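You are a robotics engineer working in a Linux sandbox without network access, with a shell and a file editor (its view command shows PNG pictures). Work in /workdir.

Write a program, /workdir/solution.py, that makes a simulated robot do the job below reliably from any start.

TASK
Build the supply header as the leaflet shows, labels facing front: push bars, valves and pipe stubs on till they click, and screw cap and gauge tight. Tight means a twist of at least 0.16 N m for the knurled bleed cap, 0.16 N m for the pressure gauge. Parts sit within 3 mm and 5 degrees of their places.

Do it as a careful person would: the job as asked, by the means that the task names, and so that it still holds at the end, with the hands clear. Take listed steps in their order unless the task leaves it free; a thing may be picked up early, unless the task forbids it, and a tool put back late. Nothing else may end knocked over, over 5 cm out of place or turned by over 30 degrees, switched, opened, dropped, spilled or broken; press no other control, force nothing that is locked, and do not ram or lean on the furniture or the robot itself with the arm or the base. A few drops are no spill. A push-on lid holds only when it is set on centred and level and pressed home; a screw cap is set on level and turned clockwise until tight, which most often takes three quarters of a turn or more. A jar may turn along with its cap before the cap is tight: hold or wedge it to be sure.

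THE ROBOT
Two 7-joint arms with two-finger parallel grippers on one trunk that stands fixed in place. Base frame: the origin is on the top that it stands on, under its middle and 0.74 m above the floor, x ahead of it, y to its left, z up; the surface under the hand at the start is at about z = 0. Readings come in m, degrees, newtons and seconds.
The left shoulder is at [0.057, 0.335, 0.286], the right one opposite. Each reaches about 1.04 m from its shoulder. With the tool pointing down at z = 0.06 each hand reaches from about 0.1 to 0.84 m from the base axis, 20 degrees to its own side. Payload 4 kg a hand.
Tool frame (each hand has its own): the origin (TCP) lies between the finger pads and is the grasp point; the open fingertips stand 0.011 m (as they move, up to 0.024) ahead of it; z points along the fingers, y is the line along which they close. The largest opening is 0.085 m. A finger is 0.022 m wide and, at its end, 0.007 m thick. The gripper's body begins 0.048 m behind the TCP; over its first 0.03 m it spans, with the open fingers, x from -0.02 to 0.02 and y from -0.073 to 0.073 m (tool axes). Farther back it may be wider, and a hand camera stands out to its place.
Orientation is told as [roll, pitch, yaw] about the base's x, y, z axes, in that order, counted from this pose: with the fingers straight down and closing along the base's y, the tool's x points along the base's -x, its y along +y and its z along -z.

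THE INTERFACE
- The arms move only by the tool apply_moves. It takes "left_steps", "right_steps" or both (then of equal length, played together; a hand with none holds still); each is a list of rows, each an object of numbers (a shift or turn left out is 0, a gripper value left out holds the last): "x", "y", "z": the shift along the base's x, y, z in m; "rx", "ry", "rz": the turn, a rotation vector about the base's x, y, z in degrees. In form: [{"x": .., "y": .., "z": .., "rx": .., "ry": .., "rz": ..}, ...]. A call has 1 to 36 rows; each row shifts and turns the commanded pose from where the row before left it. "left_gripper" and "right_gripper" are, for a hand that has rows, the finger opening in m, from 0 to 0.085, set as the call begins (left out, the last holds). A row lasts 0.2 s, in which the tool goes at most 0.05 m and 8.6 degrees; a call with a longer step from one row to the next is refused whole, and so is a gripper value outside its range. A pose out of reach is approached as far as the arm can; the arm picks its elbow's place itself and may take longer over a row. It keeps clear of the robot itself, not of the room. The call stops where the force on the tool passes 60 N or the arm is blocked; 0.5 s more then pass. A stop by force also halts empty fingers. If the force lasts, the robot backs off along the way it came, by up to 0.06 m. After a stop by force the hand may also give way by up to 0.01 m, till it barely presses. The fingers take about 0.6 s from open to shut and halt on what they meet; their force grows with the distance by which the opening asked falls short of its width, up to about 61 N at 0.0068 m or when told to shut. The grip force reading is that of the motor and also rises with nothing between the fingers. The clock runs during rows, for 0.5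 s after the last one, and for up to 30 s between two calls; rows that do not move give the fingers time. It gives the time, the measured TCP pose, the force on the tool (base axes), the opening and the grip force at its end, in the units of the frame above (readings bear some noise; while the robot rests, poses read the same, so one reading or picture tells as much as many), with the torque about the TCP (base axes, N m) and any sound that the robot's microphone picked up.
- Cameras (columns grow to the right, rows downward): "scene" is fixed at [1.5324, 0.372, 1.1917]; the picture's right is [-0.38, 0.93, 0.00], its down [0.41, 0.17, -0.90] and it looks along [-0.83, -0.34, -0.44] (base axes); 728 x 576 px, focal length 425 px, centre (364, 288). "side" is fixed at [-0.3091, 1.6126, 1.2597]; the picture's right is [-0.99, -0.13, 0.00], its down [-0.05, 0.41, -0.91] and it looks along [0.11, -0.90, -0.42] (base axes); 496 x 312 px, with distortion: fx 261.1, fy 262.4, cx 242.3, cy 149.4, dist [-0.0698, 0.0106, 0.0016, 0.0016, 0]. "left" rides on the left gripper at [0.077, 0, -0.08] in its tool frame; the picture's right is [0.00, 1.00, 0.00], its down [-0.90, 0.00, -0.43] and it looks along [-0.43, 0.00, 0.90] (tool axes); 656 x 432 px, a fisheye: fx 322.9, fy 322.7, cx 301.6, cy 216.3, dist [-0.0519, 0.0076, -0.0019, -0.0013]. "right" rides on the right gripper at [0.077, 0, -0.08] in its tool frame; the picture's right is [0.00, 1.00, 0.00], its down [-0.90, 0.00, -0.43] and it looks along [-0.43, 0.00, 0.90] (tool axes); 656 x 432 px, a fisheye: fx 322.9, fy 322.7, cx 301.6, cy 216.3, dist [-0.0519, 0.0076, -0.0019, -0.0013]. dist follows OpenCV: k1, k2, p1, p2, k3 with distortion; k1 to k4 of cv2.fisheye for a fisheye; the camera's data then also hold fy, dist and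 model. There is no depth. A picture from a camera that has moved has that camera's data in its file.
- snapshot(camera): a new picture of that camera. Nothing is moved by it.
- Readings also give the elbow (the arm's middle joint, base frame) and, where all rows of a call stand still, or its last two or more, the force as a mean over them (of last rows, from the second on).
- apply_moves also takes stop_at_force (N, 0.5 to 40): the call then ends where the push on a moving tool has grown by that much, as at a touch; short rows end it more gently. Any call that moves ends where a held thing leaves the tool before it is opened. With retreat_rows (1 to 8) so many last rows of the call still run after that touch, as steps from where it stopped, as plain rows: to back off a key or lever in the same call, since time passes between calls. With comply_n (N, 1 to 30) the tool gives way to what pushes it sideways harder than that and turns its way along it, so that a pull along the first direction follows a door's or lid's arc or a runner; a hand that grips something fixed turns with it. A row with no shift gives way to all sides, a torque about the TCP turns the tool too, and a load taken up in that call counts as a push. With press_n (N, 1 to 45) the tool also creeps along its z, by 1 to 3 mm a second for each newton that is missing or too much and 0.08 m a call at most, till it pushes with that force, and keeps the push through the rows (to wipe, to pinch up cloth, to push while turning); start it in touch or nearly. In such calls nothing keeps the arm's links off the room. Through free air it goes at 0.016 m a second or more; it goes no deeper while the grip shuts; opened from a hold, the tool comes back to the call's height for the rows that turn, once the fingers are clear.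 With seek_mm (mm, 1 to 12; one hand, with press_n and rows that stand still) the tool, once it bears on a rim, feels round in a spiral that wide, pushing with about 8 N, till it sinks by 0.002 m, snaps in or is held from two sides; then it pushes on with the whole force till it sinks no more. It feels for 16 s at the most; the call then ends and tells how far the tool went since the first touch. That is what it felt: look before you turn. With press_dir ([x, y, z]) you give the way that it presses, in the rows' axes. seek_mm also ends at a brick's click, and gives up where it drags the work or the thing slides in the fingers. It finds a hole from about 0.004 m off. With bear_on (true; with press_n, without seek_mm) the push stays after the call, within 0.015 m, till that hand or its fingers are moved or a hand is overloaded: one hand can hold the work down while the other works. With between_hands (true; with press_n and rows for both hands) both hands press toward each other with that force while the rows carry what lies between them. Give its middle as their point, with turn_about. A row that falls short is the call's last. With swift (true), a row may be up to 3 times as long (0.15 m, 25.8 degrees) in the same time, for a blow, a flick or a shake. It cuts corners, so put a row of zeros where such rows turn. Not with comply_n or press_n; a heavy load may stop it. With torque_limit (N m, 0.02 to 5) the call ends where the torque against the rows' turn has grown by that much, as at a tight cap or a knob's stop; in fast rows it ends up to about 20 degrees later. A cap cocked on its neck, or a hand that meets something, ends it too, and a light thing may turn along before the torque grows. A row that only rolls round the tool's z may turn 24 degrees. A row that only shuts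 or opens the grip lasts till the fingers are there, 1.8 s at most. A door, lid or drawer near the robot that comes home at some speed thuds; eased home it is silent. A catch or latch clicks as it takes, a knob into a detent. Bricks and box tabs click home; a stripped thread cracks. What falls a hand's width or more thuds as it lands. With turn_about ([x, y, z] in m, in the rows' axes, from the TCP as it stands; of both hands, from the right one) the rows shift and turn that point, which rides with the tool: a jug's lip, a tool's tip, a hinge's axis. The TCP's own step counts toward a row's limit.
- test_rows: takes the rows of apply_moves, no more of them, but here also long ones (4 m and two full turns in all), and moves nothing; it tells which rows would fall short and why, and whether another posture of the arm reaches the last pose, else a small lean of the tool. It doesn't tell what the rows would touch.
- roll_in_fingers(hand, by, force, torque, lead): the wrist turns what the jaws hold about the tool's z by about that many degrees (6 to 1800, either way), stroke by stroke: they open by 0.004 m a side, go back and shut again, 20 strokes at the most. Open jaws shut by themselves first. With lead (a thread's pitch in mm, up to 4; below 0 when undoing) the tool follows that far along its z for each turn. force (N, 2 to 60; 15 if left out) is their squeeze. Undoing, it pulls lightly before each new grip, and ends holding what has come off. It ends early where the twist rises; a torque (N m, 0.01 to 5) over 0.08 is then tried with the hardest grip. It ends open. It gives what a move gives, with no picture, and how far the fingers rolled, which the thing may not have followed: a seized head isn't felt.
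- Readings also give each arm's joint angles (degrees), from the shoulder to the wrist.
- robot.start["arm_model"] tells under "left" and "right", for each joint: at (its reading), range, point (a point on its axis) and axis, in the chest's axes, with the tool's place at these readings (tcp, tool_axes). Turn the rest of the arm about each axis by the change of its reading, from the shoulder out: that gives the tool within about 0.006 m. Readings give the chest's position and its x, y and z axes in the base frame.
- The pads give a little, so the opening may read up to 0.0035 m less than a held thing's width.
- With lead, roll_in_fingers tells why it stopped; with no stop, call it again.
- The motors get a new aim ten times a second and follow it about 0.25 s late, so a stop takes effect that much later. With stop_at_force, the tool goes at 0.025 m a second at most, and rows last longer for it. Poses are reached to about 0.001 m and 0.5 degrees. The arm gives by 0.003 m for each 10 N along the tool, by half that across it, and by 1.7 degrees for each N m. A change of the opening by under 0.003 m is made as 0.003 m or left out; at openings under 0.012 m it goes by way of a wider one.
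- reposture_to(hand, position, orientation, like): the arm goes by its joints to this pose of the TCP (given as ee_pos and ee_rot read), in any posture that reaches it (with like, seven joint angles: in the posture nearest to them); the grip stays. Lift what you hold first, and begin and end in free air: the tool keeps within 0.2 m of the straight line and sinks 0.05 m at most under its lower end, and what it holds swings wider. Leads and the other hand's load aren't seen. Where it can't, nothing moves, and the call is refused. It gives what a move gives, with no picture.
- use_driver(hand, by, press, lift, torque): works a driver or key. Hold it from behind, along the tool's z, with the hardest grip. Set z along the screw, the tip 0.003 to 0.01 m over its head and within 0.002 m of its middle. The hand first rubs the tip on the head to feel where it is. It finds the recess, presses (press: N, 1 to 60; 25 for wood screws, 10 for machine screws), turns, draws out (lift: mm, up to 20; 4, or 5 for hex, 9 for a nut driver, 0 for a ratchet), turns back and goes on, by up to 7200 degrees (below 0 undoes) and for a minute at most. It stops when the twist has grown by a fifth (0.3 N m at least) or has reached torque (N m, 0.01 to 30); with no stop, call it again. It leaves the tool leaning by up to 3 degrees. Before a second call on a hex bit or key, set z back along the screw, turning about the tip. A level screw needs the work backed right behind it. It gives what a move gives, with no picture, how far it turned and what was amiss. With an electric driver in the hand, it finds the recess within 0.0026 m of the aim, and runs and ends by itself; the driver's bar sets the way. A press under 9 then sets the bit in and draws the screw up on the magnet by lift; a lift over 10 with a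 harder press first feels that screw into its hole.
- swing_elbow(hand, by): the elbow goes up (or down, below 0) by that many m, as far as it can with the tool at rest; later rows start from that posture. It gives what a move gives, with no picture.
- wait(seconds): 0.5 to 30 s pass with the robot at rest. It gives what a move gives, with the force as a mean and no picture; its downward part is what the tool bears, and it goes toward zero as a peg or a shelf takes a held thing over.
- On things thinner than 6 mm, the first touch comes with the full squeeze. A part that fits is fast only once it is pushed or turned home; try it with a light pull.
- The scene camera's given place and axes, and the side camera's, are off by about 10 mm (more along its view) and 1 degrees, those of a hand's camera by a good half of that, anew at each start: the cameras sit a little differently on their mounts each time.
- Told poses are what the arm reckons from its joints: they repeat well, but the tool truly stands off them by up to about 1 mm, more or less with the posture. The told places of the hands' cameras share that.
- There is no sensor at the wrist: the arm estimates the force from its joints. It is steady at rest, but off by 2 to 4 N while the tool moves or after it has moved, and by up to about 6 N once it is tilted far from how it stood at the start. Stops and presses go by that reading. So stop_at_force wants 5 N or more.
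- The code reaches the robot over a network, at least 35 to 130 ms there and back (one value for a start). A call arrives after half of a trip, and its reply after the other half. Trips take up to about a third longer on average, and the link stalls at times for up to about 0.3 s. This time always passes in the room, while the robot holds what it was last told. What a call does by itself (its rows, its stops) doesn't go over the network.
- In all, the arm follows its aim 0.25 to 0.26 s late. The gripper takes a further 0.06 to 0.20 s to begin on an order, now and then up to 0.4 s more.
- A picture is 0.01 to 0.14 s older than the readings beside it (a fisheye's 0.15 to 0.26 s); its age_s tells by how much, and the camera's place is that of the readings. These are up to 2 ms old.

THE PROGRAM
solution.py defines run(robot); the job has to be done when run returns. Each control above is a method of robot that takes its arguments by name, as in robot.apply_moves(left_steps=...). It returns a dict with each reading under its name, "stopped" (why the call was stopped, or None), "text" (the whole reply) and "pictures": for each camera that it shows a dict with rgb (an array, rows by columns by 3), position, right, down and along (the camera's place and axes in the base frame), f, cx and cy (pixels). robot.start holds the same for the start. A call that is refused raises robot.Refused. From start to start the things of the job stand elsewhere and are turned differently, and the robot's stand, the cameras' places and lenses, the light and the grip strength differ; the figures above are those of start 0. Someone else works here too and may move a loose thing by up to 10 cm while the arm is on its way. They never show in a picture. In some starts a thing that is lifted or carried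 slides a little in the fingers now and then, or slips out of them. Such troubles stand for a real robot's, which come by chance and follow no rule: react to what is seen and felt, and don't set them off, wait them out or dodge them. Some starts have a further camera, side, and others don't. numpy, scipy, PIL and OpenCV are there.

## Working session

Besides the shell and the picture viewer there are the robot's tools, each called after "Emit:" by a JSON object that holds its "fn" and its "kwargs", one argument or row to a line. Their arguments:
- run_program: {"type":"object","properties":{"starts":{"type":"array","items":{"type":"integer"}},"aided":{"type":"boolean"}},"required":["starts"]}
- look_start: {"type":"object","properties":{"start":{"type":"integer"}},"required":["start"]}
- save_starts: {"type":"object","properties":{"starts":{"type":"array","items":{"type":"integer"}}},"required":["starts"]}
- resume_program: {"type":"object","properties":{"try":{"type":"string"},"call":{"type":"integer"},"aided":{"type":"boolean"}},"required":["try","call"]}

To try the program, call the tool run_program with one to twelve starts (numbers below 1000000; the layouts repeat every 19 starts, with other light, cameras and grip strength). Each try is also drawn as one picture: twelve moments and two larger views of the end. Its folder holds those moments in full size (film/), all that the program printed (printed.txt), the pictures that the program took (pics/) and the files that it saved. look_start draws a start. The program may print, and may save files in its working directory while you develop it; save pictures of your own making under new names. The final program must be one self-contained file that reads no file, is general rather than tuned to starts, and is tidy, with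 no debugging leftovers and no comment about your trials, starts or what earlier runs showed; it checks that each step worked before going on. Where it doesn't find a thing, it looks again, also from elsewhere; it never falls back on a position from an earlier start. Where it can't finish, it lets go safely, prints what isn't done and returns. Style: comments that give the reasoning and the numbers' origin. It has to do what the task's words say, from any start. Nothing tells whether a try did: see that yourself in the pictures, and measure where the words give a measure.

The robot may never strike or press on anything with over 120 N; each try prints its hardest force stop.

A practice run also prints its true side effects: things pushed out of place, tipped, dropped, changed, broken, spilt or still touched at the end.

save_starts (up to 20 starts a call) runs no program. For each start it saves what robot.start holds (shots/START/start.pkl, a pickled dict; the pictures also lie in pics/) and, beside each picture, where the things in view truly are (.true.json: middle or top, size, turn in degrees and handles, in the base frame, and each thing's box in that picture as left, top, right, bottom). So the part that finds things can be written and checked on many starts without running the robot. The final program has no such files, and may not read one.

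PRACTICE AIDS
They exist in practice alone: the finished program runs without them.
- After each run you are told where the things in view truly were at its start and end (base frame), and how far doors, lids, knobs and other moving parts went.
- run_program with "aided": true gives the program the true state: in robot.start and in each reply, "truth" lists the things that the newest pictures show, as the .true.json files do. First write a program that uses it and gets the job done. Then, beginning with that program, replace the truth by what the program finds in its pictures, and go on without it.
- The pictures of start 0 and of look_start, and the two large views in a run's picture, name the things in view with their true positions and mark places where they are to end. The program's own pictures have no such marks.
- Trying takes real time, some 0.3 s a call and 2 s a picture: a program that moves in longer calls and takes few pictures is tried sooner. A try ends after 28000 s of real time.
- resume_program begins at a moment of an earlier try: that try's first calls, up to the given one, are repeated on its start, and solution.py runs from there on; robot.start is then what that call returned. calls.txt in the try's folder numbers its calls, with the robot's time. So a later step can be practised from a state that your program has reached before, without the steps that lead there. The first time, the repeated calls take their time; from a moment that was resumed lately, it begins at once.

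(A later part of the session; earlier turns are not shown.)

View /workdir/runs/019_start188/film.png

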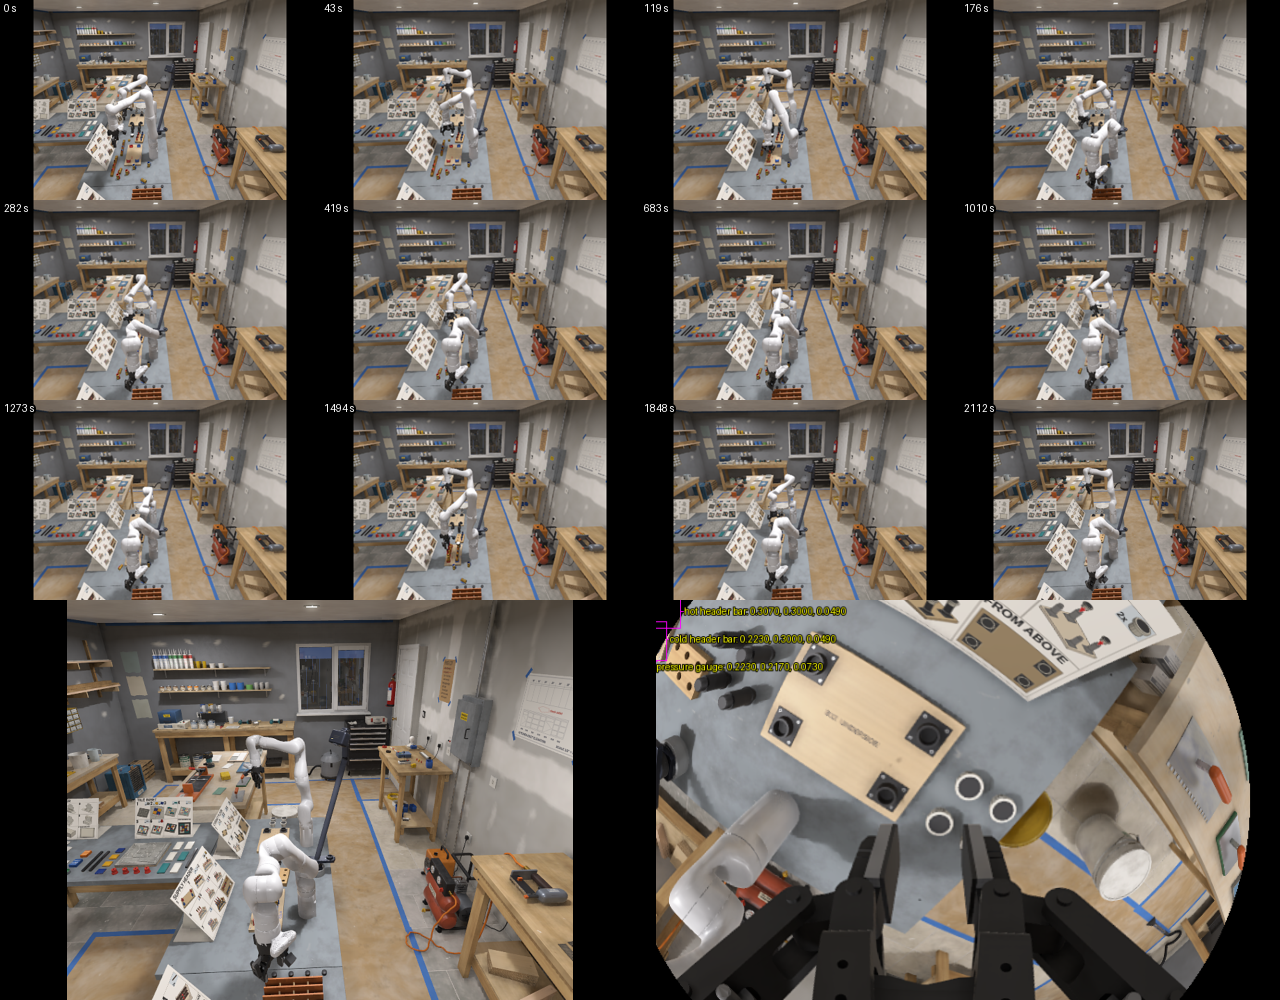

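```bash
cd /workdir; cat /tmp/s8.py; for r in 013 014 015 016 017 018 019; do python3 /tmp/s8.py $r 2>&1 | cut -c1-200; done | head -70
```

```text
import re,sys,glob
for f in sorted(glob.glob('/workdir/runs/01[4-9]_*/log.txt')+glob.glob('/workdir/runs/02*_*/log.txt')):
    L=[l for l in open(f).read().split('\n') if l]
    for i,l in enumerate(L):
        if 'TROUBLE' in l and 'left the tool' in l:
            b=[x for x in L[:i] if ' cost ' in x][-1]; a=[x for x in L[i:] if ' cost ' in x or 'TROUBLE' in x][1:2]
            print(f.split('/')[-2],l[:6],re.sub(r'cost \S+ ','',b[7:]).split('lean')[0],b[-5:],'->',re.sub(r'cost \S+ ','',a[0][7:]).split('lean')[0] if a else '')
015_start114  118.1 blue valve left from [0.129, 0.563, 0.012]   up 0 -> 
016_start133  909.6 blue valve left from [0.45, -0.001, 0.012]   up 1 -> TROUBLE no blue valve is to be seen
016_start136  884.6 blue valve right from [0.43, 0.16, 0.027]   seat -> blue valve right from [0.367, 0.108, 0.012] 
016_start147  695.6 red stub left from [0.123, 0.123, 0.04]   seat -> red stub left from [0.151, 0.165, 0.04] 
016_start147  961.5 blue valve left from [0.111, 0.694, 0.027]   seat -> blue valve left from [0.239, 0.643, 0.027] 
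016_start148  176.6 gauge right from [0.377, -0.288, 0.017]   seat -> gauge right from [0.379, -0.291, 0.017] 
016_start150  109.8 red bar left from [0.44, 0.441, 0.025]   seat -> blue bar right from [0.4, 0.19, 0.025] 
017_start137 1175.2 red valve left from [0.413, 0.394, 0.012]   up 1 -> red valve right from [0.418, 0.295, 0.012] 
017_start137 1685.7 blue valve left from [0.182, 0.535, 0.028]   seat -> blue valve left from [0.181, 0.533, 0.027] 
017_start137 2052.6 blue valve left from [0.37, 0.621, 0.027]   seat -> blue valve left SHOVE from [0.368, 0.424, 0.018] 
017_start144  331.5 red bar left from [0.45, 0.41, 0.025]   seat -> red bar left from [0.449, 0.41, 0.025] 
017_start144 2559.5 blue valve left from [0.18, 0.38, 0.027]   seat -> blue valve right from [0.13, 0.184, 0.027] 
017_start167  710.2 gauge right from [0.367, -0.274, 0.019]   up 1 -> gauge left from [0.37, -0.286, 0.021] 
018_start183  700.3 red valve left from [0.37, 0.521, 0.027]   seat -> red valve left from [0.29, 0.477, 0.012] 
018_start183 1162.6 red valve left from [0.403, 0.14, 0.012]   up 1 -> red valve left from [0.38, 0.072, 0.028] 
018_start183 1590.1 blue valve left from [0.35, 0.541, 0.012]   up 1 -> blue valve left from [0.441, 0.473, 0.018] 
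018_start183 1756.8 blue valve left from [0.37, 0.601, 0.027]   seat -> blue valve left from [0.277, 0.652, 0.012] 
019_start185  330.0 red bar left from [0.447, 0.543, 0.025]   seat -> red bar left from [0.479, 0.542, 0.013] 
019_start185  691.5 gauge left from [0.43, 0.101, 0.021]   up 1 -> gauge left from [0.445, 0.067, 0.017] 
019_start187  579.4 red valve left from [0.283, 0.464, 0.027]   seat -> red valve left from [0.304, 0.396, 0.027] 
019_start194 1707.9 red valve left from [0.303, 0.271, 0.046]   seat -> red valve left from [0.346, 0.475, 0.027] 
019_start196 1535.2 red valve left from [0.41, 0.2, 0.027]   up 0 -> red valve right from [0.411, 0.207, 0.027] 
019_start201  509.1 bleed cap right from [0.335, -0.16, 0.009]   seat -> bleed cap left from [0.334, -0.159, 0.009] 
019_start201 1150.7 blue valve left from [0.179, 0.38, 0.027]   seat -> blue valve left from [0.249, 0.396, 0.012] 
015_start114  118.1 blue valve left from [0.129, 0.563, 0.012]   up 0 -> 
016_start133  909.6 blue valve left from [0.45, -0.001, 0.012]   up 1 -> TROUBLE no blue valve is to be seen
016_start136  884.6 blue valve right from [0.43, 0.16, 0.027]   seat -> blue valve right from [0.367, 0.108, 0.012] 
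016_start147  695.6 red stub left from [0.123, 0.123, 0.04]   seat -> red stub left from [0.151, 0.165, 0.04] 
016_start147  961.5 blue valve left from [0.111, 0.694, 0.027]   seat -> blue valve left from [0.239, 0.643, 0.027] 
016_start148  176.6 gauge right from [0.377, -0.288, 0.017]   seat -> gauge right from [0.379, -0.291, 0.017] 
016_start150  109.8 red bar left from [0.44, 0.441, 0.025]   seat -> blue bar right from [0.4, 0.19, 0.025] 
017_start137 1175.2 red valve left from [0.413, 0.394, 0.012]   up 1 -> red valve right from [0.418, 0.295, 0.012] 
017_start137 1685.7 blue valve left from [0.182, 0.535, 0.028]   seat -> blue valve left from [0.181, 0.533, 0.027] 
017_start137 2052.6 blue valve left from [0.37, 0.621, 0.027]   seat -> blue valve left SHOVE from [0.368, 0.424, 0.018] 
017_start144  331.5 red bar left from [0.45, 0.41, 0.025]   seat -> red bar left from [0.449, 0.41, 0.025] 
017_start144 2559.5 blue valve left from [0.18, 0.38, 0.027]   seat -> blue valve right from [0.13, 0.184, 0.027] 
017_start167  710.2 gauge right from [0.367, -0.274, 0.019]   up 1 -> gauge left from [0.37, -0.286, 0.021] 
018_start183  700.3 red valve left from [0.37, 0.521, 0.027]   seat -> red valve left from [0.29, 0.477, 0.012] 
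018_start183 1162.6 red valve left from [0.403, 0.14, 0.012]   up 1 -> red valve left from [0.38, 0.072, 0.028] 
018_start183 1590.1 blue valve left from [0.35, 0.541, 0.012]   up 1 -> blue valve left from [0.441, 0.473, 0.018] 
018_start183 1756.8 blue valve left from [0.37, 0.601, 0.027]   seat -> blue valve left from [0.277, 0.652, 0.012] 
019_start185  330.0 red bar left from [0.447, 0.543, 0.025]   seat -> red bar left from [0.479, 0.542, 0.013] 
019_start185  691.5 gauge left from [0.43, 0.101, 0.021]   up 1 -> gauge left from [0.445, 0.067, 0.017] 
019_start187  579.4 red valve left from [0.283, 0.464, 0.027]   seat -> red valve left from [0.304, 0.396, 0.027] 
019_start194 1707.9 red valve left from [0.303, 0.271, 0.046]   seat -> red valve left from [0.346, 0.475, 0.027] 
019_start196 1535.2 red valve left from [0.41, 0.2, 0.027]   up 0 -> red valve right from [0.411, 0.207, 0.027] 
019_start201  509.1 bleed cap right from [0.335, -0.16, 0.009]   seat -> bleed cap left from [0.334, -0.159, 0.009] 
019_start201 1150.7 blue valve left from [0.179, 0.38, 0.027]   seat -> blue valve left from [0.249, 0.396, 0.012] 
015_start114  118.1 blue valve left from [0.129, 0.563, 0.012]   up 0 -> 
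016_start133  909.6 blue valve left from [0.45, -0.001, 0.012]   up 1 -> TROUBLE no blue valve is to be seen
016_start136  884.6 blue valve right from [0.43, 0.16, 0.027]   seat -> blue valve right from [0.367, 0.108, 0.012] 
016_start147  695.6 red stub left from [0.123, 0.123, 0.04]   seat -> red stub left from [0.151, 0.165, 0.04] 
016_start147  961.5 blue valve left from [0.111, 0.694, 0.027]   seat -> blue valve left from [0.239, 0.643, 0.027] 
016_start148  176.6 gauge right from [0.377, -0.288, 0.017]   seat -> gauge right from [0.379, -0.291, 0.017] 
016_start150  109.8 red bar left from [0.44, 0.441, 0.025]   seat -> blue bar right from [0.4, 0.19, 0.025] 
017_start137 1175.2 red valve left from [0.413, 0.394, 0.012]   up 1 -> red valve right from [0.418, 0.295, 0.012] 
017_start137 1685.7 blue valve left from [0.182, 0.535, 0.028]   seat -> blue valve left from [0.181, 0.533, 0.027] 
017_start137 2052.6 blue valve left from [0.37, 0.621, 0.027]   seat -> blue valve left SHOVE from [0.368, 0.424, 0.018] 
017_start144  331.5 red bar left from [0.45, 0.41, 0.025]   seat -> red bar left from [0.449, 0.41, 0.025] 
017_start144 2559.5 blue valve left from [0.18, 0.38, 0.027]   seat -> blue valve right from [0.13, 0.184, 0.027] 
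017_start167  710.2 gauge right from [0.367, -0.274, 0.019]   up 1 -> gauge left from [0.37, -0.286, 0.021] 
018_start183  700.3 red valve left from [0.37, 0.521, 0.027]   seat -> red valve left from [0.29, 0.477, 0.012] 
018_start183 1162.6 red valve left from [0.403, 0.14, 0.012]   up 1 -> red valve left from [0.38, 0.072, 0.028] 
018_start183 1590.1 blue valve left from [0.35, 0.541, 0.012]   up 1 -> blue valve left from [0.441, 0.473, 0.018] 
018_start183 1756.8 blue valve left from [0.37, 0.601, 0.027]   seat -> blue valve left from [0.277, 0.652, 0.012] 
019_start185  330.0 red bar left from [0.447, 0.543, 0.025]   seat -> red bar left from [0.479, 0.542, 0.013] 
019_start185  691.5 gauge left from [0.43, 0.101, 0.021]   up 1 -> gauge left from [0.445, 0.067, 0.017] 
019_start187  579.4 red valve left from [0.283, 0.464, 0.027]   seat -> red valve left from [0.304, 0.396, 0.027] 
019_start194 1707.9 red valve left from [0.303, 0.271, 0.046]   seat -> red valve left from [0.346, 0.475, 0.027] 
019_start196 1535.2 red valve left from [0.41, 0.2, 0.027]   up 0 -> red valve right from [0.411, 0.207, 0.027] 
```

```bash
cd /workdir; cat src/p6_plan.py
```

```text
# ----------------------------------------------------------------------------------------------
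# Grasps, and the way from where a part rests to its seat
# ----------------------------------------------------------------------------------------------

HOVER = 0.08    # this far above a grasp the fingertips clear the tallest part, and the camera sees it well
LIFT = 0.03     # a part is then out of the rack's holes or the clips
# Costs only rank the choices: about 1 is an easy move, 3 a tight or awkward one.
DETOUR = 6      # setting a part down on the way, which is worth it to avoid a tight squeeze at both ends
FIT, SET_DOWN, TIP_UP, TURN, SHOVE = range(5)


class Grasp:
    """A way to hold a part. It is firm if the part can be pushed or screwed home in it.

    The fingers close level across the frame's z axis and reach depth mm beyond the pivot; the hand is
    tilted about the line along which they close.
    """

    def __init__(self, kind, pivot, depth, azimuth, tilt, firm=False, frame=STANDING, cost=0.0):
        tips = (frame @ shift(np.multiply(pivot, MM)) @ turn("z", azimuth) @ turn("y", tilt) @ HAND_DOWN
                @ shift(0, 0, depth * MM))
        points = carry(inverse(tips), np.vstack([solid.points for solid in kind.shape.solids]))
        # What lies between the pads (22 x 38 mm) decides the width, a valve's handle too.
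        between_pads = ((np.abs(points[:, 0]) < 12 * MM) & (points[:, 2] < 0.5 * MM) & (points[:, 2] > -38 * MM)
                        & (np.abs(points[:, 1]) < 42.5 * MM))
        low, high = points[between_pads, 1].min(), points[between_pads, 1].max()
        self.width, self.opening = high - low, high - low + 12 * MM
        self.pose = tips @ shift(0, (low + high) / 2, -fingertip(self.width))
        self.firm = firm and abs(low + high) < MM
        # The hand as it comes down, and the fingertips once more, as they stand farther out when shut.
        hand, shut = (hand_shape(round(opening / MM)) for opening in (self.opening, self.width))
        self.skin = np.vstack([hand.skin, shut.skin[shut.skin[:, 2] > fingertip(self.opening)]])
        points = carry(inverse(self.pose), kind.shape.skin)
        self.clear = not any((points @ solid.planes[:, :3].T + solid.planes[:, 3] < MM).all(axis=1).any()
                             for solid in hand.solids)
        # A valve's turn is measured best with its handle on the camera's side.
        self.cost = cost + (kind in VALVE.values() and self.firm and self.pose[0, 0] > 0)


def deepest(height, lean):
    """How far leaning fingers may reach beyond a point at this height, and stay 2.5 mm off the top."""
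    return (height - 2.5 - 11 * abs(np.sin(np.radians(lean)))) / np.cos(np.radians(lean))


def sides(kind):
    """The azimuths from which a lying part is taken: a valve has its handle under a pad, or between them."""
    return (0,) if kind.round else (0, 68, 112, 180, 248, 292)


@functools.cache
def grasps(kind):
    """All the grasps in which a part of this kind can be carried."""
    found = []
    if kind in BAR.values():
        # Between the two middle spigots, which is at its centre of mass: as it stands, and on either side.
        for azimuth, tilt in itertools.product((90, 270), (0, 15, -15, 30, -30)):
            found.append(Grasp(kind, (0, 0, 16), deepest(15, tilt), azimuth, tilt, firm=True))
            found += [Grasp(kind, (0, 0, 3), deepest(15, tilt), azimuth, tilt,
                            frame=shift(0, 0, 13 * MM) @ turn("y", side)) for side in (90, -90)]
        return [grasp for grasp in found if grasp.clear]
    # From above. A valve is taken by both collars if there is room, since it then can't cock in the
    # fingers; beside the gauge there may be room for no more than the fingertips. Turned by over
    # 20 degrees, a pad would catch its handle.
    if kind in VALVE.values():
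        pivot, depths, tilts, azimuths = 42, (25, 21, 9, 4), range(-30, 31, 15), (0, 17, -17, 180, 197, 163)
    elif kind in STUB.values():
        pivot, depths, tilts, azimuths = 56, (19,), range(-30, 31, 10), (0,)
    else:
        pivot, depths, tilts, azimuths = (9, (7,), (0,), (0,)) if kind is CAP else (26, (11,), (0,), (0,))
    for depth, azimuth, tilt in itertools.product(depths, azimuths, tilts):
        found.append(Grasp(kind, (0, 0, pivot), depth, azimuth, tilt, firm=True, cost=(depths[0] - depth) ** 2 / 120))
    # From the side or aslant, as it can be held while it lies, with the hand either way round.
    length, radius = kind.shape.corners[:, 2].max() / MM, kind.shape.corners[:, 1].max() / MM
    for azimuth, tilt, flip in itertools.product(sides(kind), range(30, 136, 15), (0, 1)):
        pivot = length / 2 + min(8.5, length / 2.5) * np.cos(np.radians(tilt))
        found.append(Grasp(kind, (0, 0, pivot), deepest(radius, 90 - tilt), azimuth + 180 * flip, tilt * (-1) ** flip))
    # Upside down, by its foot.
    found += [Grasp(kind, (0, 0, 7), 6, 0, tilt) for tilt in (165, 180, 195) if kind not in STUB.values()]
    # To get it away from something that it stands or lies against: off the pads' middle, near one end,
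    # or across both ends.
    for aside, (pivot, tilt) in itertools.product((6, -6), ((length - 9, 0), (9, 180))):
        found.append(Grasp(kind, (aside, 0, pivot), 5, 0, tilt, cost=4))
    for azimuth, tilt, flip, pivot in itertools.product(sides(kind), (60, 90, 120), (0, 1), (9, length - 9)):
        if length > 50:
            found.append(Grasp(kind, (0, 0, pivot), deepest(radius, 90 - tilt), azimuth + 180 * flip,
                               tilt * (-1) ** flip, cost=4))
    for azimuth, flip, aside in itertools.product(sides(kind), (0, 180), (0, 0.9, -0.9)):
        found.append(Grasp(kind, (0, aside * radius, 0), deepest(radius, 15), 90 + flip, 0, cost=3 * abs(aside),
                           frame=shift(0, 0, length / 2 * MM) @ turn("z", azimuth) @ turn("y", 90)))
    return [grasp for grasp in found if grasp.clear]


def crowding(relief, points):
    """What it costs to have these points of the hand there: the nearer to other things, the more."""
    if relief.gap(points, 2) < 0.5 * MM:
        return np.inf
    return sum(cost for margin, cost in ((6, 3), (12, 1), (24, 0.5)) if relief.gap(points, margin) < 0.5 * MM)


def effort(arm, tool):
    """What it costs an arm to come down to this pose.

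    An arm is stiffest in the middle of its reach. Its wrist is at its ends with the hand turned
    straight away from its shoulder, and within about 0.13 m of the other shoulder the arms would meet.
    """
    if not (arm.reaches(tool) and arm.reaches(raised(tool, HOVER))):
        return np.inf
    wrist = arm.wrist_at(tool)
    outward = abs(wrapped(heading(-tool[:3, 0]) - arm.azimuth(wrist)))
    apart = min(np.linalg.norm((point - arm.shoulder * [1, -1, 1])[:2]) for point in (wrist, tool[:3, 3]))
    return (np.interp(arm.stretch(tool), (0.25, 0.265, 0.3, 0.6, 0.72), (4, 0.9, 0.2, 0.2, 1.4))
            + np.interp(outward, (0, 25, 180), (3, 0.4, 0)) + np.interp(apart, (0.11, 0.2), (9, 0)))


def handiest(choices, bench):
    """The arm and the pose that are easiest, out of pairs of a cost and a pose of the tool."""
    cost, arm, tool = min(((cost + effort(arm, tool) + arm.parked, arm, tool)
                           for (cost, tool), arm in itertools.product(choices, bench.arms)), key=lambda entry: entry[0])
    if cost == np.inf:
        raise Trouble(f"neither arm gets to {tool[:3, 3].round(3)}")
    return arm, tool


def squared(kind, pose):
    """A bar that has come to rest rolled is turned onto its nearest face as the pads close on it."""
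    if kind not in BAR.values():
        return pose
    axis, roll = shift(0, 0, 13 * MM), heading(pose[2, [2, 0]])
    return pose @ axis @ turn("y", (roll + 45) % 90 - 45) @ inverse(axis)


class Place:
    """A pose of a part, with the cost and the tool's pose for holding it there by each arm and grasp."""

    def __init__(self, kind, pose, arms, relief, is_seat=False):
        self.pose, self.is_seat = pose, is_seat
        self.costs, self.tools = np.full((len(arms), len(grasps(kind))), np.inf), {}
        pose = squared(kind, pose)
        if kind not in BAR.values() and abs(pose[2, 2]) < 0.8:
            # However a lying part is rolled, it is taken as from the nearest of its sides.
            pose = pose @ turn("z", min((wrapped(heading(pose[2]) - side) for side in sides(kind)), key=abs))
        spins = [pose @ turn("z", spun) for spun in (range(0, 360, 15) if kind.round else (0,))]
        for (g, grasp), spun in itertools.product(enumerate(grasps(kind)), spins):
            tool = spun @ grasp.pose
            # The fingers close level, so that they come down on either side of the part.
            if abs(tool[2, 1]) > 0.1 or tool[2, 2] > -0.45 or (is_seat and not grasp.firm):
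                continue
            efforts = [effort(arm, tool) for arm in arms]
            if min(efforts) == np.inf:
                continue
            room, lean = crowding(relief, carry(tool, grasp.skin)), (angle(tool[:3, 2], -UP) / 30) ** 2
            # At a seat the neighbours are known to 1 mm and fixed, but an upright hand pushes straightest.
            cost = 0.4 * room + 2 * lean if is_seat else room + lean
            for a in np.flatnonzero(np.add(efforts, cost) < self.costs[:, g]):
                self.costs[a, g], self.tools[a, g] = efforts[a] + cost, tool


def free_places(kind, bench, relief, counts):
    """So many poses for each of a kind's rests, given by its index, on the table or the board and with room all round."""
    y = bench.board.middle[1]
    spots = lattice((0.13, y - 0.34, 0), (0.46, y + 0.35, MM), 0.02).reshape(-1, 3)
    spots[:, 2] = relief.under(spots)
    spots = spots[(spots[:, 2] < (BOARD_TOP + 1) * MM) & (relief.under(spots, 24) < spots[:, 2] + 9 * MM)]
    places = []
    for index, count in counts.items():
        rest, fitting = kind.rests[index], []
        skin = carry(rest, kind.shape.skin[::3])
        for choice in np.random.default_rng(0).permutation(len(spots) * 12)[:3000]:
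            if len(fitting) == count:
                break
            pose = shift(spots[choice // 12]) @ turn("z", 30 * (choice % 12))
            points, top = carry(pose, skin), pose[2, 3]
            if (np.abs(relief.under(points) - top).max() < MM and relief.under(points, 12).max() < top + 5 * MM
                    and points[:, 2].min() > top - MM):
                fitting.append(pose @ rest)
        for pose in fitting:
            places.append(Place(kind, pose, bench.arms, relief))
            places[-1].costs += sum(relief.gap(carry(raised(pose, 0.014), kind.shape.skin), margin) < 0
                                    for margin in (20, 36))
    return places


def resting_places(part, bench, relief):
    """Places to set a part down: standing, lying and, if that is how it is now, upside down."""
    kind = part.kind
    counts = ({0: 60, 2: 30} if kind in STUB.values() else {0: 60, 1: 30} if kind.round else
              {0: 150 if kind in VALVE.values() else 100, 1: 40, 2: 40})
    if part.pose[2, 2] < -0.9:
        counts[-1] = 30
    return free_places(kind, bench, relief, counts)


def safe_height(arm, start, end, relief, load=np.zeros((0, 3))):
    """No higher than it takes to pass 20 mm over all that is within 36 mm of the way.

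    A load gets 15 mm more, as it can slide down by almost the pads' length and still be held.
    """
    points = np.vstack([hand_shape(85).skin, load])
    path = [start] + arm.arc(start, end, False) + arm.arc(start, end, True)
    return max(pose[2, 3] - relief.gap(carry(pose, points), 36) for pose in path) + (23 if len(load) else 8) * MM


class Move:
    """One arm takes a part in one grasp, and brings it through these poses of the tool to the goal."""

    def __init__(self, how, cost, part, arm, grasp, tools, goal):
        self.how, self.cost, self.part, self.arm, self.grasp = how, cost, part, arm, grasp
        self.tools, self.origin, self.goal, self.path = tools, part.pose, goal, None

    def possible(self, bench):
        """Looks for a path that the arm can go in one posture, as changing it would swing the load high and fast."""
        arm, start, end, paths = self.arm, self.tools[0], self.tools[-1], [self.tools]
        if self.how in (FIT, SET_DOWN):
            load = carry(inverse(start) @ self.origin, self.part.shape.skin)
            height = safe_height(arm, raised(start, LIFT), raised(end, LIFT), bench.relief(but=self.part), load)
            ends = [arm.aloft(raised(tool, LIFT), height) for tool in (start, end)]
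            paths = [[start, ends[0]] + arm.arc(*ends, long_way) + [end] for long_way in (False, True)]
        for self.path in paths:
            if arm.postures([raised(start, HOVER)] + self.path, 7):
                return True
            self.cost += 1      # turning the long way round
        return False


def cheapest(moves, bench):
    """The best of the moves that the arms can make, or None."""
    best = None
    for move in sorted(moves, key=lambda move: move.cost)[:80]:
        bound = best.cost if best else np.inf
        if move.cost < bound and move.possible(bench) and move.cost < bound:
            best = move
    return best


def carries(part, here, places, onward, bench):
    """For each arm and grasp, the best of the moves to these places, from which going on costs onward."""
    # Of two places the nearer is better.
    moves, onward = [], np.add(onward, [2 * np.linalg.norm((place.pose - part.pose)[:2, 3]) * (not place.is_seat)
                                        for place in places])
    for (a, arm), (g, grasp) in itertools.product(enumerate(bench.arms), enumerate(grasps(part.kind))):
        costs = onward + [place.costs[a, g] for place in places] + here.costs[a, g]
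        for p in np.argsort(costs)[:3]:
            if costs[p] < np.inf:
                # Changing arms takes some ten seconds.
                moves.append(Move(FIT if places[p].is_seat else SET_DOWN, costs[p] + grasp.cost + 0.3 * arm.parked,
                                  part, arm, grasp, [here.tools[a, g], places[p].tools[a, g]], places[p].pose))
    return moves


def ways_to_seat(part, seat, bench, via_table):
    """The first moves of ways to the seat, which may lead over up to three places on the table."""
    kind, relief = part.kind, bench.relief(but=part)
    places = [Place(kind, seat, bench.arms, relief, is_seat=True)]
    if via_table:
        places += resting_places(part, bench, relief)
    costs = np.array([place.costs + [grasp.cost for grasp in grasps(kind)] for place in places])
    onward = np.r_[0, np.full(len(places) - 1, np.inf)]
    for _ in range(3):
        arrival = (costs + onward[:, None, None]).min(axis=0)
        onward[1:] = (costs[1:] + arrival).min(axis=(1, 2), initial=np.inf) + DETOUR
    return carries(part, Place(kind, part.pose, bench.arms, relief), places, onward, bench)


@functools.cache
def spigot_grasps(kind, tilt):
    # 43 mm up and 4 mm deep, leaning fingertips stay clear of both the spigot's collar and the table.
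    return [Grasp(kind, (0, y, 43), 4, azimuth, tilt * side)
            for y in SPIGOTS[1:] for azimuth, side in ((0, 1), (180, -1))]


def tippings(part, pose, bench, relief):
    """Moves that roll a bar, lying at this pose, upright over its lower edge.

    Only a spigot can be held all the way, and in that grip the bar's 4 N would swing it round, so the
    edge stays 1.5 mm over the table. From 49 degrees on, the bar falls upright by itself; 65 are the
    least that leave a reserve. Drawing the edge along by up to the bar's width saves room.
    """
    side, moves = np.sign(pose[2, 0]), []
    edge = shift(-13 * side * MM, 0, 0)

    def rolled(degrees, drawn):
        return shift(drawn * pose[:3, 2]) @ pose @ edge @ turn("y", side * degrees) @ inverse(edge)

    for roll, drawn in itertools.product((90, 77, 65), (0, 13 * MM, 26 * MM)):
        way = [pose] + [raised(rolled(share * roll, share * drawn), 1.5 * MM) for share in np.linspace(0, 1, 21)[1:]]
        goal = rolled(90, drawn)
        swept = np.vstack([carry(raised(there, MM), part.shape.skin) for there in (way[10], way[-1], goal)])
        cost = crowding(relief, swept) + (90 - roll) / 15 + drawn / 0.02
        for lean in {roll - 45, roll // 2, 45} if cost < np.inf else ():
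            for grasp, arm in itertools.product(spigot_grasps(part.kind, side * (90 - lean)), bench.arms):
                tools = [there @ grasp.pose for there in way]
                total = cost + max(effort(arm, tool) for tool in tools[::10])
                if total < np.inf:
                    total += crowding(relief, np.vstack([carry(tool, grasp.skin) for tool in tools[::10]]))
                    moves.append(Move(TIP_UP, total, part, arm, grasp, tools, goal))
    return moves


def ways_upright(part, bench, via_table):
    """For a bar on its side: tip it up where it lies, or first carry it to where there is more room."""
    relief = bench.relief(but=part)
    moves = tippings(part, part.pose, bench, relief) if abs(part.pose[2, 0]) > 0.998 else []
    if via_table:
        places = free_places(part.kind, bench, relief, {1: 40, 2: 40})
        onward = [min((move.cost for move in tippings(part, place.pose, bench, relief)), default=np.inf) + DETOUR
                  for place in places]
        moves += carries(part, Place(part.kind, part.pose, bench.arms, relief), places, onward, bench)
    return moves


def shoves(part, bench):
    """Moves in which shut fingertips push a part that can't be taken to where it has more room."""
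    relief, with_part, hand, moves = bench.relief(but=part), bench.relief(), hand_shape(0).skin, []
    skin = carry(part.pose, part.shape.skin)
    # Drawn in a little, or it could not slide along what it touches.
    core, floor = skin + 0.2 * (part.middle - skin) * [1, 1, 0], skin[:, 2].min()
    lengthwise = min(part.pose[:3, 1], part.pose[:3, 2], key=lambda axis: abs(axis[2]))
    for direction in range(0, 360, 15):
        along, ends = turn("z", direction)[:3, 0], []
        for length in np.arange(0.01, 0.15, 0.01):
            if relief.gap(core + length * along, 0) < -3 * MM:
                break
            tight = sum(relief.under(skin + length * along, margin).max() > floor + 0.015 for margin in (6, 12, 24, 36))
            taking = Place(part.kind, shift(length * along) @ part.pose, bench.arms, relief).costs.min()
            ends.append((min(taking, 2 * DETOUR) + tight + length / 0.04, length))
        # A push along the part or square to it keeps it from turning off the fingertips.
        askew = abs(np.sin(np.radians(2 * (direction - heading(lengthwise)))))
        # Just over the top that it lies on, half way up, or just over the board's edge.
        for height, yaw, pitch in itertools.product((3, 9, 21), range(0, 360, 90), (0, 20, -20)) if ends[2:] else ():
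            cost, length = min(ends[2:])
            tips = tool_pose([*part.middle[:2], floor + (height + abs(pitch) / 5) * MM], direction + yaw, pitch)
            inside = tips @ shift(0, 0, -fingertip(0))
            # The fingers come down at the first spot behind the part that is free by 4 mm.
            behind = (shift(-back * along) @ inside for back in np.arange(0, part.shape.radius + 0.03, 2 * MM))
            start = next((tool for tool in behind if with_part.gap(carry(tool, hand), 4) > 0), None)
            if start is None or tips[2, 3] > skin[:, 2].max() - 6 * MM:
                continue
            tools = [shift(share * (length + 4 * MM) * along) @ start for share in np.linspace(0, 1, 8)]
            cost += 2 * askew + height / 10 + abs(pitch) / 20 + crowding(relief, np.vstack([carry(t, hand) for t in tools]))
            moves += [Move(SHOVE, cost + max(effort(arm, start), effort(arm, tools[-1])), part, arm, None, tools, None)
                      for arm in bench.arms]
    return moves


def turnings(valve, yaw, bench):
    """Moves that turn a seated valve, which is off by this yaw, back by up to 45 degrees.

    With their tips 3 mm above the handle, the fingers hold the upper collar from any side, even past a stub.
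    """
    relief, moves, yaws = bench.relief(but=valve), [], np.linspace(yaw, yaw - np.clip(yaw, -45, 45), 3)
    for azimuth, tilt in itertools.product(range(0, 360, 15), (0, 10, -10)):
        grasp = Grasp(valve.kind, (0, 0, 45), 0, azimuth, tilt)
        tools = [valve.pose @ turn("z", turned) @ grasp.pose for turned in yaws]
        cost = abs(tilt) / 5 + crowding(relief, np.vstack([carry(tool, grasp.skin) for tool in tools]))
        # A pad that closes right over the handle tends to pull the valve square to itself.
        cost += 2 * DETOUR * (abs(azimuth % 180 - 90) < 40)
        moves += [Move(TURN, cost + effort(arm, tools[0]) + arm.parked, valve, arm, grasp, tools, None)
                  for arm in bench.arms if grasp.clear]
    return moves


def on_seat(part, seat):
    return np.linalg.norm((part.pose - seat)[:2, 3]) < 5 * MM and part.pose[2, 2] > 0.9


def choose_move(kind, seat, bench):
    """The first move for whichever loose part of this kind gets to the seat most easily."""
    parts = [part for part in bench.loose if part.kind is kind]
    if not parts:
        raise Trouble(f"no {kind.name} is to be seen")
    # One that is on the board goes first, before the header grows round it.
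    parts = [part for part in parts if part.overlaps(bench.board)] or parts
    for via_table in (False, True):
        moves = []
        for part in parts:
            if kind in BAR.values() and squared(kind, part.pose)[2, 2] < 0.5:
                moves += ways_upright(part, bench, via_table)
            else:
                moves += ways_to_seat(part, seat, bench, via_table)
        best = cheapest(moves, bench)
        if best and (via_table or best.cost < 2 * DETOUR):
            return best
    # Shoving is of no use if it is the seat that no hand gets at.
    parts = [part for part in parts if not on_seat(part, seat)
             and Place(kind, seat, bench.arms, bench.relief(but=part), is_seat=True).costs.min() < np.inf]
    best = cheapest([move for part in parts for move in shoves(part, bench)], bench)
    if best is None:
        raise Trouble(f"no {kind.name} can be got to its seat")
    return best
```

```bash
cd /workdir; cat src/p1_motion.py; cat dev/build.py; sed -n 1,12p /tmp/e1.py
```

```text
import copy
import functools
import itertools

import cv2
import numpy as np
from scipy import ndimage
from scipy.optimize import linear_sum_assignment
from scipy.spatial import ConvexHull
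from scipy.spatial.transform import Rotation

MM = 0.001
UP = np.array([0.0, 0.0, 1.0])


class Trouble(Exception):
    """A step went wrong in a way that calls for a new look and another attempt."""


# ----------------------------------------------------------------------------------------------
# Poses (4 x 4 matrices; metres and degrees)
# ----------------------------------------------------------------------------------------------

def shift(*xyz):
    pose = np.eye(4)
    pose[:3, 3] = np.ravel(xyz)
    return pose


def spin(vector):
    """The turn by a rotation vector in radians."""
    pose = np.eye(4)
    pose[:3, :3] = cv2.Rodrigues(np.asarray(vector, float))[0]
    return pose


def turn(axis, degrees):
    return spin(np.eye(3)["xyz".index(axis)] * np.radians(degrees))


def inverse(pose):
    back = np.eye(4)
    back[:3, :3] = pose[:3, :3].T
    back[:3, 3] = -pose[:3, 3] @ pose[:3, :3]
    return back


def carry(pose, points):
    return points @ pose[:3, :3].T + pose[:3, 3]


def raised(pose, height):
    return shift(0, 0, height) @ pose


def moved_to(pose, position):
    return shift(position - pose[:3, 3]) @ pose


def between(start, end):
    """Shift and rotation vector (radians), in base axes, that lead from one pose to another."""
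    rotation = Rotation.from_matrix(end[:3, :3] @ start[:3, :3].T)
    return np.r_[end[:3, 3] - start[:3, 3], rotation.as_rotvec()]


def stepped(pose, step):
    return moved_to(spin(step[3:]) @ pose, pose[:3, 3] + step[:3])


def wrapped(degrees):
    return (degrees + 180) % 360 - 180


def heading(vector):
    return np.degrees(np.arctan2(vector[1], vector[0]))


def angle(a, b):
    return np.degrees(np.arccos(np.clip(a @ b / np.sqrt((a @ a) * (b @ b)), -1, 1)))


def close(a, b, millimetres, degrees):
    step = between(a, b)
    return np.linalg.norm(step[:3]) < millimetres * MM and np.linalg.norm(step[3:]) < np.radians(degrees)


HAND_DOWN = np.diag([-1.0, 1.0, -1.0, 1.0])     # the tool's axes at roll = pitch = yaw = 0


def tool_pose(position, yaw=0.0, pitch=0.0):
    return shift(position) @ turn("z", yaw) @ turn("y", pitch) @ HAND_DOWN


def yaw_and_lean(tool):
    """Splits a tool's attitude into a yaw and the lean (rotation vector) that comes before it."""
    x, y, z, w = Rotation.from_matrix((tool @ HAND_DOWN)[:3, :3]).as_quat()
    yaw = wrapped(np.degrees(2 * np.arctan2(z, w)))
    return yaw, between(HAND_DOWN, turn("z", -yaw) @ tool)[3:]


# ----------------------------------------------------------------------------------------------
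# The arms
# ----------------------------------------------------------------------------------------------

SWIVEL = 75     # up to this angle the elbow stays above the shoulder, and so above the leaflet


def as_row(step):
    values = np.r_[step[:3], np.degrees(step[3:])]
    return dict(zip(("x", "y", "z", "rx", "ry", "rz"), map(float, values)))


class Arm:
    """One arm: its readings, its kinematics and its moves."""

    def __init__(self, robot, name):
        self.robot, self.name = robot, name
        model = robot.start["arm_model"][name]
        chest = shift(robot.start["chest position"])
        chest[:3, :3] = np.transpose(robot.start["chest axes"])
        self.at = np.radians(model["at"])
        self.low, self.high = np.radians(model["range"]).T
        self.points = carry(chest, np.array(model["point"]))
        self.axes = np.array(model["axis"]) @ chest[:3, :3].T
        self.axes /= np.linalg.norm(self.axes, axis=1, keepdims=True)
        self.shoulder = self.points[1]
        self.clicked = False            # since this was last reset
        self.read(robot.start)
        self.home = self.pose
        self.wrist = np.linalg.norm(self.points[5] - self.pose[:3, 3])    # behind the TCP
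        self.mount = np.zeros(6)        # how its camera sits off the told place
        self.parked = False
        self.barred = []                # poses to which it has found no way

    def read(self, reply):
        self.pose = shift(reply[self.name + "_ee_pos"])
        attitude = Rotation.from_euler("xyz", reply[self.name + "_ee_rot"], degrees=True)
        self.pose[:3, :3] = attitude.as_matrix() @ HAND_DOWN[:3, :3]
        self.joints = np.radians(reply[self.name + "_joint angles"])
        self.opening = reply[self.name + "_grip_width"]
        self.clicked |= any(line.startswith("heard") and "snap" in line for line in reply.get("text", "").split("\n"))
        P(setattr(self, 'force', np.array(reply.get(self.name + "_mean force", reply[self.name + "_wrist_force"]))))
        return reply

    # ---- kinematics

    def chain(self, joints):
        """Tool pose, Jacobian and joint points at these joint angles."""
        link, points, axes = np.eye(4), np.zeros((7, 3)), np.zeros((7, 3))
        for i, change in enumerate(joints - self.at):
            points[i], axes[i] = carry(link, self.points[i]), link[:3, :3] @ self.axes[i]
            step = spin(self.axes[i] * change)
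            step[:3, 3] = self.points[i] - step[:3, :3] @ self.points[i]
            link = link @ step
        tool = link @ self.home
        return tool, np.c_[np.cross(axes, tool[:3, 3] - points), axes].T, points

    def solve(self, goal, joints, reserve=0):
        """The joint angles for a pose by the least joint motion, as the robot's rows go; or None."""
        margin = np.radians(reserve) * (np.arange(7) != 3)
        low, high = self.low + margin, self.high - margin
        joints = np.clip(joints, low, high)
        for _ in range(40):
            tool, jacobian, _ = self.chain(joints)
            error = between(tool, goal)
            if np.abs(error).max() < 5e-4:
                return joints
            free = np.ones(7, bool)
            for _ in range(3):
                active = jacobian * free
                step = active.T @ np.linalg.solve(active @ active.T + 1e-4 * np.eye(6), error)
                stuck = ((joints <= low) & (step < 0)) | ((joints >= high) & (step > 0))
                if not stuck.any():
                    break
                free &= ~stuck
            joints = np.clip(joints + step / max(1, np.abs(step).max() / 0.3), low, high)
        return None

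    def room(self, joints):
        """Degrees from each joint to its nearer end, but for the elbow, which goes by the reach alone."""
        return np.degrees(np.delete(np.minimum(joints - self.low, self.high - joints), 3))

    def follow(self, poses, joints, reserve):
        """How handy a run through these poses is from this posture (more is better), or None if it fails.

        No joint may come within the reserve of its end, where the arm would make do by swinging its
        elbow in a way that is hard to foresee. The swivel is the elbow's angle from its highest place;
        its reserve, if there is to be any, is 10 degrees.
        """
        swivel, least = 0, 30
        needed = np.minimum(self.room(joints) - 0.5, reserve)
        for pose in poses:
            joints = self.solve(pose, joints)
            if joints is None or (self.room(joints) < needed).any():
                return None
            elbow, wrist = self.chain(joints)[2][[3, 5]] - self.shoulder
            swivel = max(swivel, angle(np.cross(wrist, elbow), np.cross(wrist, UP)))
            least = min(least, self.room(joints).min())
        return least / 60 + np.cos(np.radians(swivel)) if swivel < SWIVEL - (10 if reserve else 0) else None

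    def wrist_at(self, tool):
        return tool[:3, 3] - self.wrist * tool[:3, 2]

    def stretch(self, tool):
        """Distance from shoulder to wrist, which the elbow's range confines."""
        return np.linalg.norm(self.wrist_at(tool) - self.shoulder)

    def reaches(self, tool):
        # The elbow's ends (145 and 2 degrees) give 0.243 and 0.735 m; the rest is a reserve for
        # corrections and for the lead of the command while pressing.
        return 0.253 < self.stretch(tool) < 0.715 and not any(close(tool, pose, 60, 35) for pose in self.barred)

    def azimuth(self, position):
        return heading(position - self.shoulder)

    def postures(self, poses, reserve):
        """Distinct postures at the first pose from which all the others follow, the handiest first."""
        tried, found, facing = [], [], np.sign(self.axes[0, 2]) * self.azimuth(self.wrist_at(poses[0]))
        for twist, roll in itertools.product((0, -50, 50), (-120, 0, 120)):
            joints = self.solve(poses[0], np.radians([facing + twist, 25, twist, 95, 0, 60, roll]), reserve)
            if joints is not None and all(np.abs(joints - other).max() > np.radians(15) for other in tried):
                tried.append(joints)
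                found.append((self.follow(poses, joints, reserve), joints))
        return [joints for _, joints in sorted((entry for entry in found if entry[0]), key=lambda entry: -entry[0])]

    # ---- moves

    def rows(self, rows, grip=None, **options):
        if grip is not None:
            options[self.name + "_gripper"] = float(np.clip(grip, 0, 0.085))
        self.parked = False
        return self.read(self.robot.apply_moves(**{self.name + "_steps": rows}, **options))

    def rows_through(self, poses, stride):
        """Rows from the measured pose on; a row may be 0.05 m and 8.6 degrees long."""
        rows = []
        for start, end in zip([self.pose] + poses, poses):
            step = between(start, end)
            count = max(np.linalg.norm(step[:3]) / stride, np.degrees(np.linalg.norm(step[3:])) / 8.4)
            count = max(1, int(np.ceil(count)))
            rows += [as_row(step / count)] * count
        return rows

    def move(self, poses, stride=0.045, grip=None, exact=True):
        """Goes through the poses in straight lines; anything that ends the move early is trouble."""
        rows = self.rows_through(list(poses), stride)
        for first in range(0, len(rows), 36):
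            reply = self.rows(rows[first:first + 36], grip)
            if reply["stopped"] or (exact and "out of reach" in reply["text"]):
                raise Trouble(f"{self.name} arm: {reply['stopped'] or 'a pose was out of reach'}")

    def touch(self, goal, force):
        """Goes slowly toward the goal till it is there or meets that much force."""
        return self.rows(self.rows_through([goal], 0.005), stop_at_force=force)

    def press(self, force, rows=8, **options):
        return self.rows([{}] * rows, press_n=force, press_dir=[0, 0, -1], **options)

    def rise(self, height):
        """Straight up and slowly, as when fingers or a part have to come clear of something."""
        self.move([raised(self.pose, height)], stride=0.015, exact=False)

    def grip(self, opening):
        """A single row that stands still lasts till the fingers are there."""
        return self.rows([{}], grip=opening)

    def can(self, poses):
        """Asks the robot itself, which also knows where the arm would meet its own body."""
        poses = poses[::-1][::len(poses) // 36 + 1][::-1]
        rows = [as_row(between(a, b)) for a, b in zip([self.pose] + poses, poses)]
        try:
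            return "fall short" not in self.robot.test_rows(**{self.name + "_steps": rows})["text"]
        except self.robot.Refused:
            return False

    def arc(self, start, end, long_way):
        """Poses that swing round the arm's own foot instead of cutting across it."""
        (yaw0, lean0), (yaw1, lean1) = yaw_and_lean(start), yaw_and_lean(end)
        yaw = wrapped(yaw1 - yaw0)
        yaw -= 360 * np.sign(yaw) * long_way
        polar0, polar1 = ([np.linalg.norm((p[:3, 3] - self.shoulder)[:2]), self.azimuth(p[:3, 3]), p[2, 3]]
                          for p in (start, end))
        change = np.subtract(polar1, polar0)
        length = np.linalg.norm([change[0], np.radians(change[1]) * max(polar0[0], polar1[0]), change[2]])
        turned = abs(yaw) + np.degrees(np.linalg.norm(lean1 - lean0))
        poses = []
        for part in np.linspace(0, 1, int(max(length / 0.085, turned / 16)) + 2)[1:]:
            radius, azimuth, z = polar0 + part * change
            position = self.shoulder * [1, 1, 0] + carry(turn("z", azimuth), np.array([radius, 0, z]))
            poses.append(shift(position) @ turn("z", yaw0 + part * yaw)
                         @ spin(lean0 + part * (lean1 - lean0)) @ HAND_DOWN)
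        return poses

    def aloft(self, tool, height):
        """The pose above this one at that height at least, drawn in where that is too far."""
        high = raised(tool, max(0, height - tool[2, 3]))
        inward = (self.shoulder - high[:3, 3]) * [1, 1, 0]
        while self.stretch(high) > 0.725:
            high = shift(0.01 * inward) @ high
        return high

    def overhead(self, tool):
        """Upright under the wrist, and so high that a change of posture, which may sink by 0.05 m, clears the leaflet."""
        return self.aloft(tool_pose(self.wrist_at(tool) * [1, 1, 0], yaw_and_lean(tool)[0]), 0.38)

    def travel(self, goal, height, then=(), grip=None, reserves=(3,)):
        """Up to a safe height, across and down to the goal, in a posture that suits what follows."""
        start, landing = self.aloft(self.pose, height), [self.aloft(goal, height), goal]
        for reserve, long_way in itertools.product(reserves, (False, True)):
            path = [start] + self.arc(start, landing[0], long_way) + [goal]
            if self.follow(path + list(then), self.joints, reserve) and self.can(path + list(then)):
                return self.move(path, grip=grip)
        # With a joint at its end the rise may fall a little short, which the change of posture makes good.
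        self.move([start, self.overhead(self.pose)], grip=grip, exact=False)
        over = self.overhead(goal)
        onward = [over] + landing + list(then)
        for joints in (self.postures(onward, 3) or self.postures(onward, 0))[:3]:
            try:
                reply = self.read(self.robot.reposture_to(hand=self.name, position=over[:3, 3].tolist(),
                                                          orientation=[0, 0, float(yaw_and_lean(over)[0])],
                                                          like=np.degrees(joints).tolist()))
            except self.robot.Refused:
                continue
            if reply["stopped"]:
                raise Trouble(f"{self.name} arm: {reply['stopped']}")
            if self.can(landing + list(then)):
                return self.move(landing)
        self.barred.append(goal)
        raise Trouble(f"{self.name} arm: no way to {goal[:3, 3].round(3)}")

    def park(self):
        """Stretched out to its own side, so that even its upper arm leans away from the work."""
        if not self.parked:
            # The work lies before the left shoulder, so that arm has to swing much farther aside.
            azimuth, reach, z = (80, 0.59, 0.35) if self.name == "left" else (-25, 0.36, 0.4)
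            spot = self.shoulder * [1, 1, 0] + carry(turn("z", azimuth), np.array([reach, 0, z]))
            self.travel(tool_pose(spot, azimuth - 120), 0.3)
            self.parked = True

import sys,glob,re
parts=''.join(open(f).read() for f in sorted(glob.glob('/workdir/src/p[0-9]*.py')))
if sys.argv[1]=='final':
    s=''.join(l for l in parts.splitlines(True) if not re.match(r'\s*P\(',l))
else:
    s=parts+open('/workdir/dev/common.py').read()+('' if sys.argv[1]=='dev' else open('/workdir/dev/'+sys.argv[1]+'.py').read())+open('/workdir/dev/tail.py').read()
compile(s,'solution.py','exec'); open('/workdir/solution.py','w').write(s); print(len(s.splitlines()),'lines')
import re
def sub(f,a,b,n=1):
    p='/workdir/src/'+f; s=open(p).read(); assert s.count(a)==n,(f,a,s.count(a)); open(p,'w').write(s.replace(a,b))
# --- motion
sub('p1_motion.py','''        self.move([raised(self.pose, height)], stride=0.015)
''','''        self.move([raised(self.pose, height)], stride=0.015, exact=False)
''')
sub('p1_motion.py','''    def travel(self, goal, height, then=(), grip=None):
        """Up to a safe height, across and down to the goal, in a posture that suits what follows."""
        start, landing = self.aloft(self.pose, height), [self.aloft(goal, height), goal]
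        for long_way in (False, True):
            path = [start] + self.arc(start, landing[0], long_way) + [goal]
```

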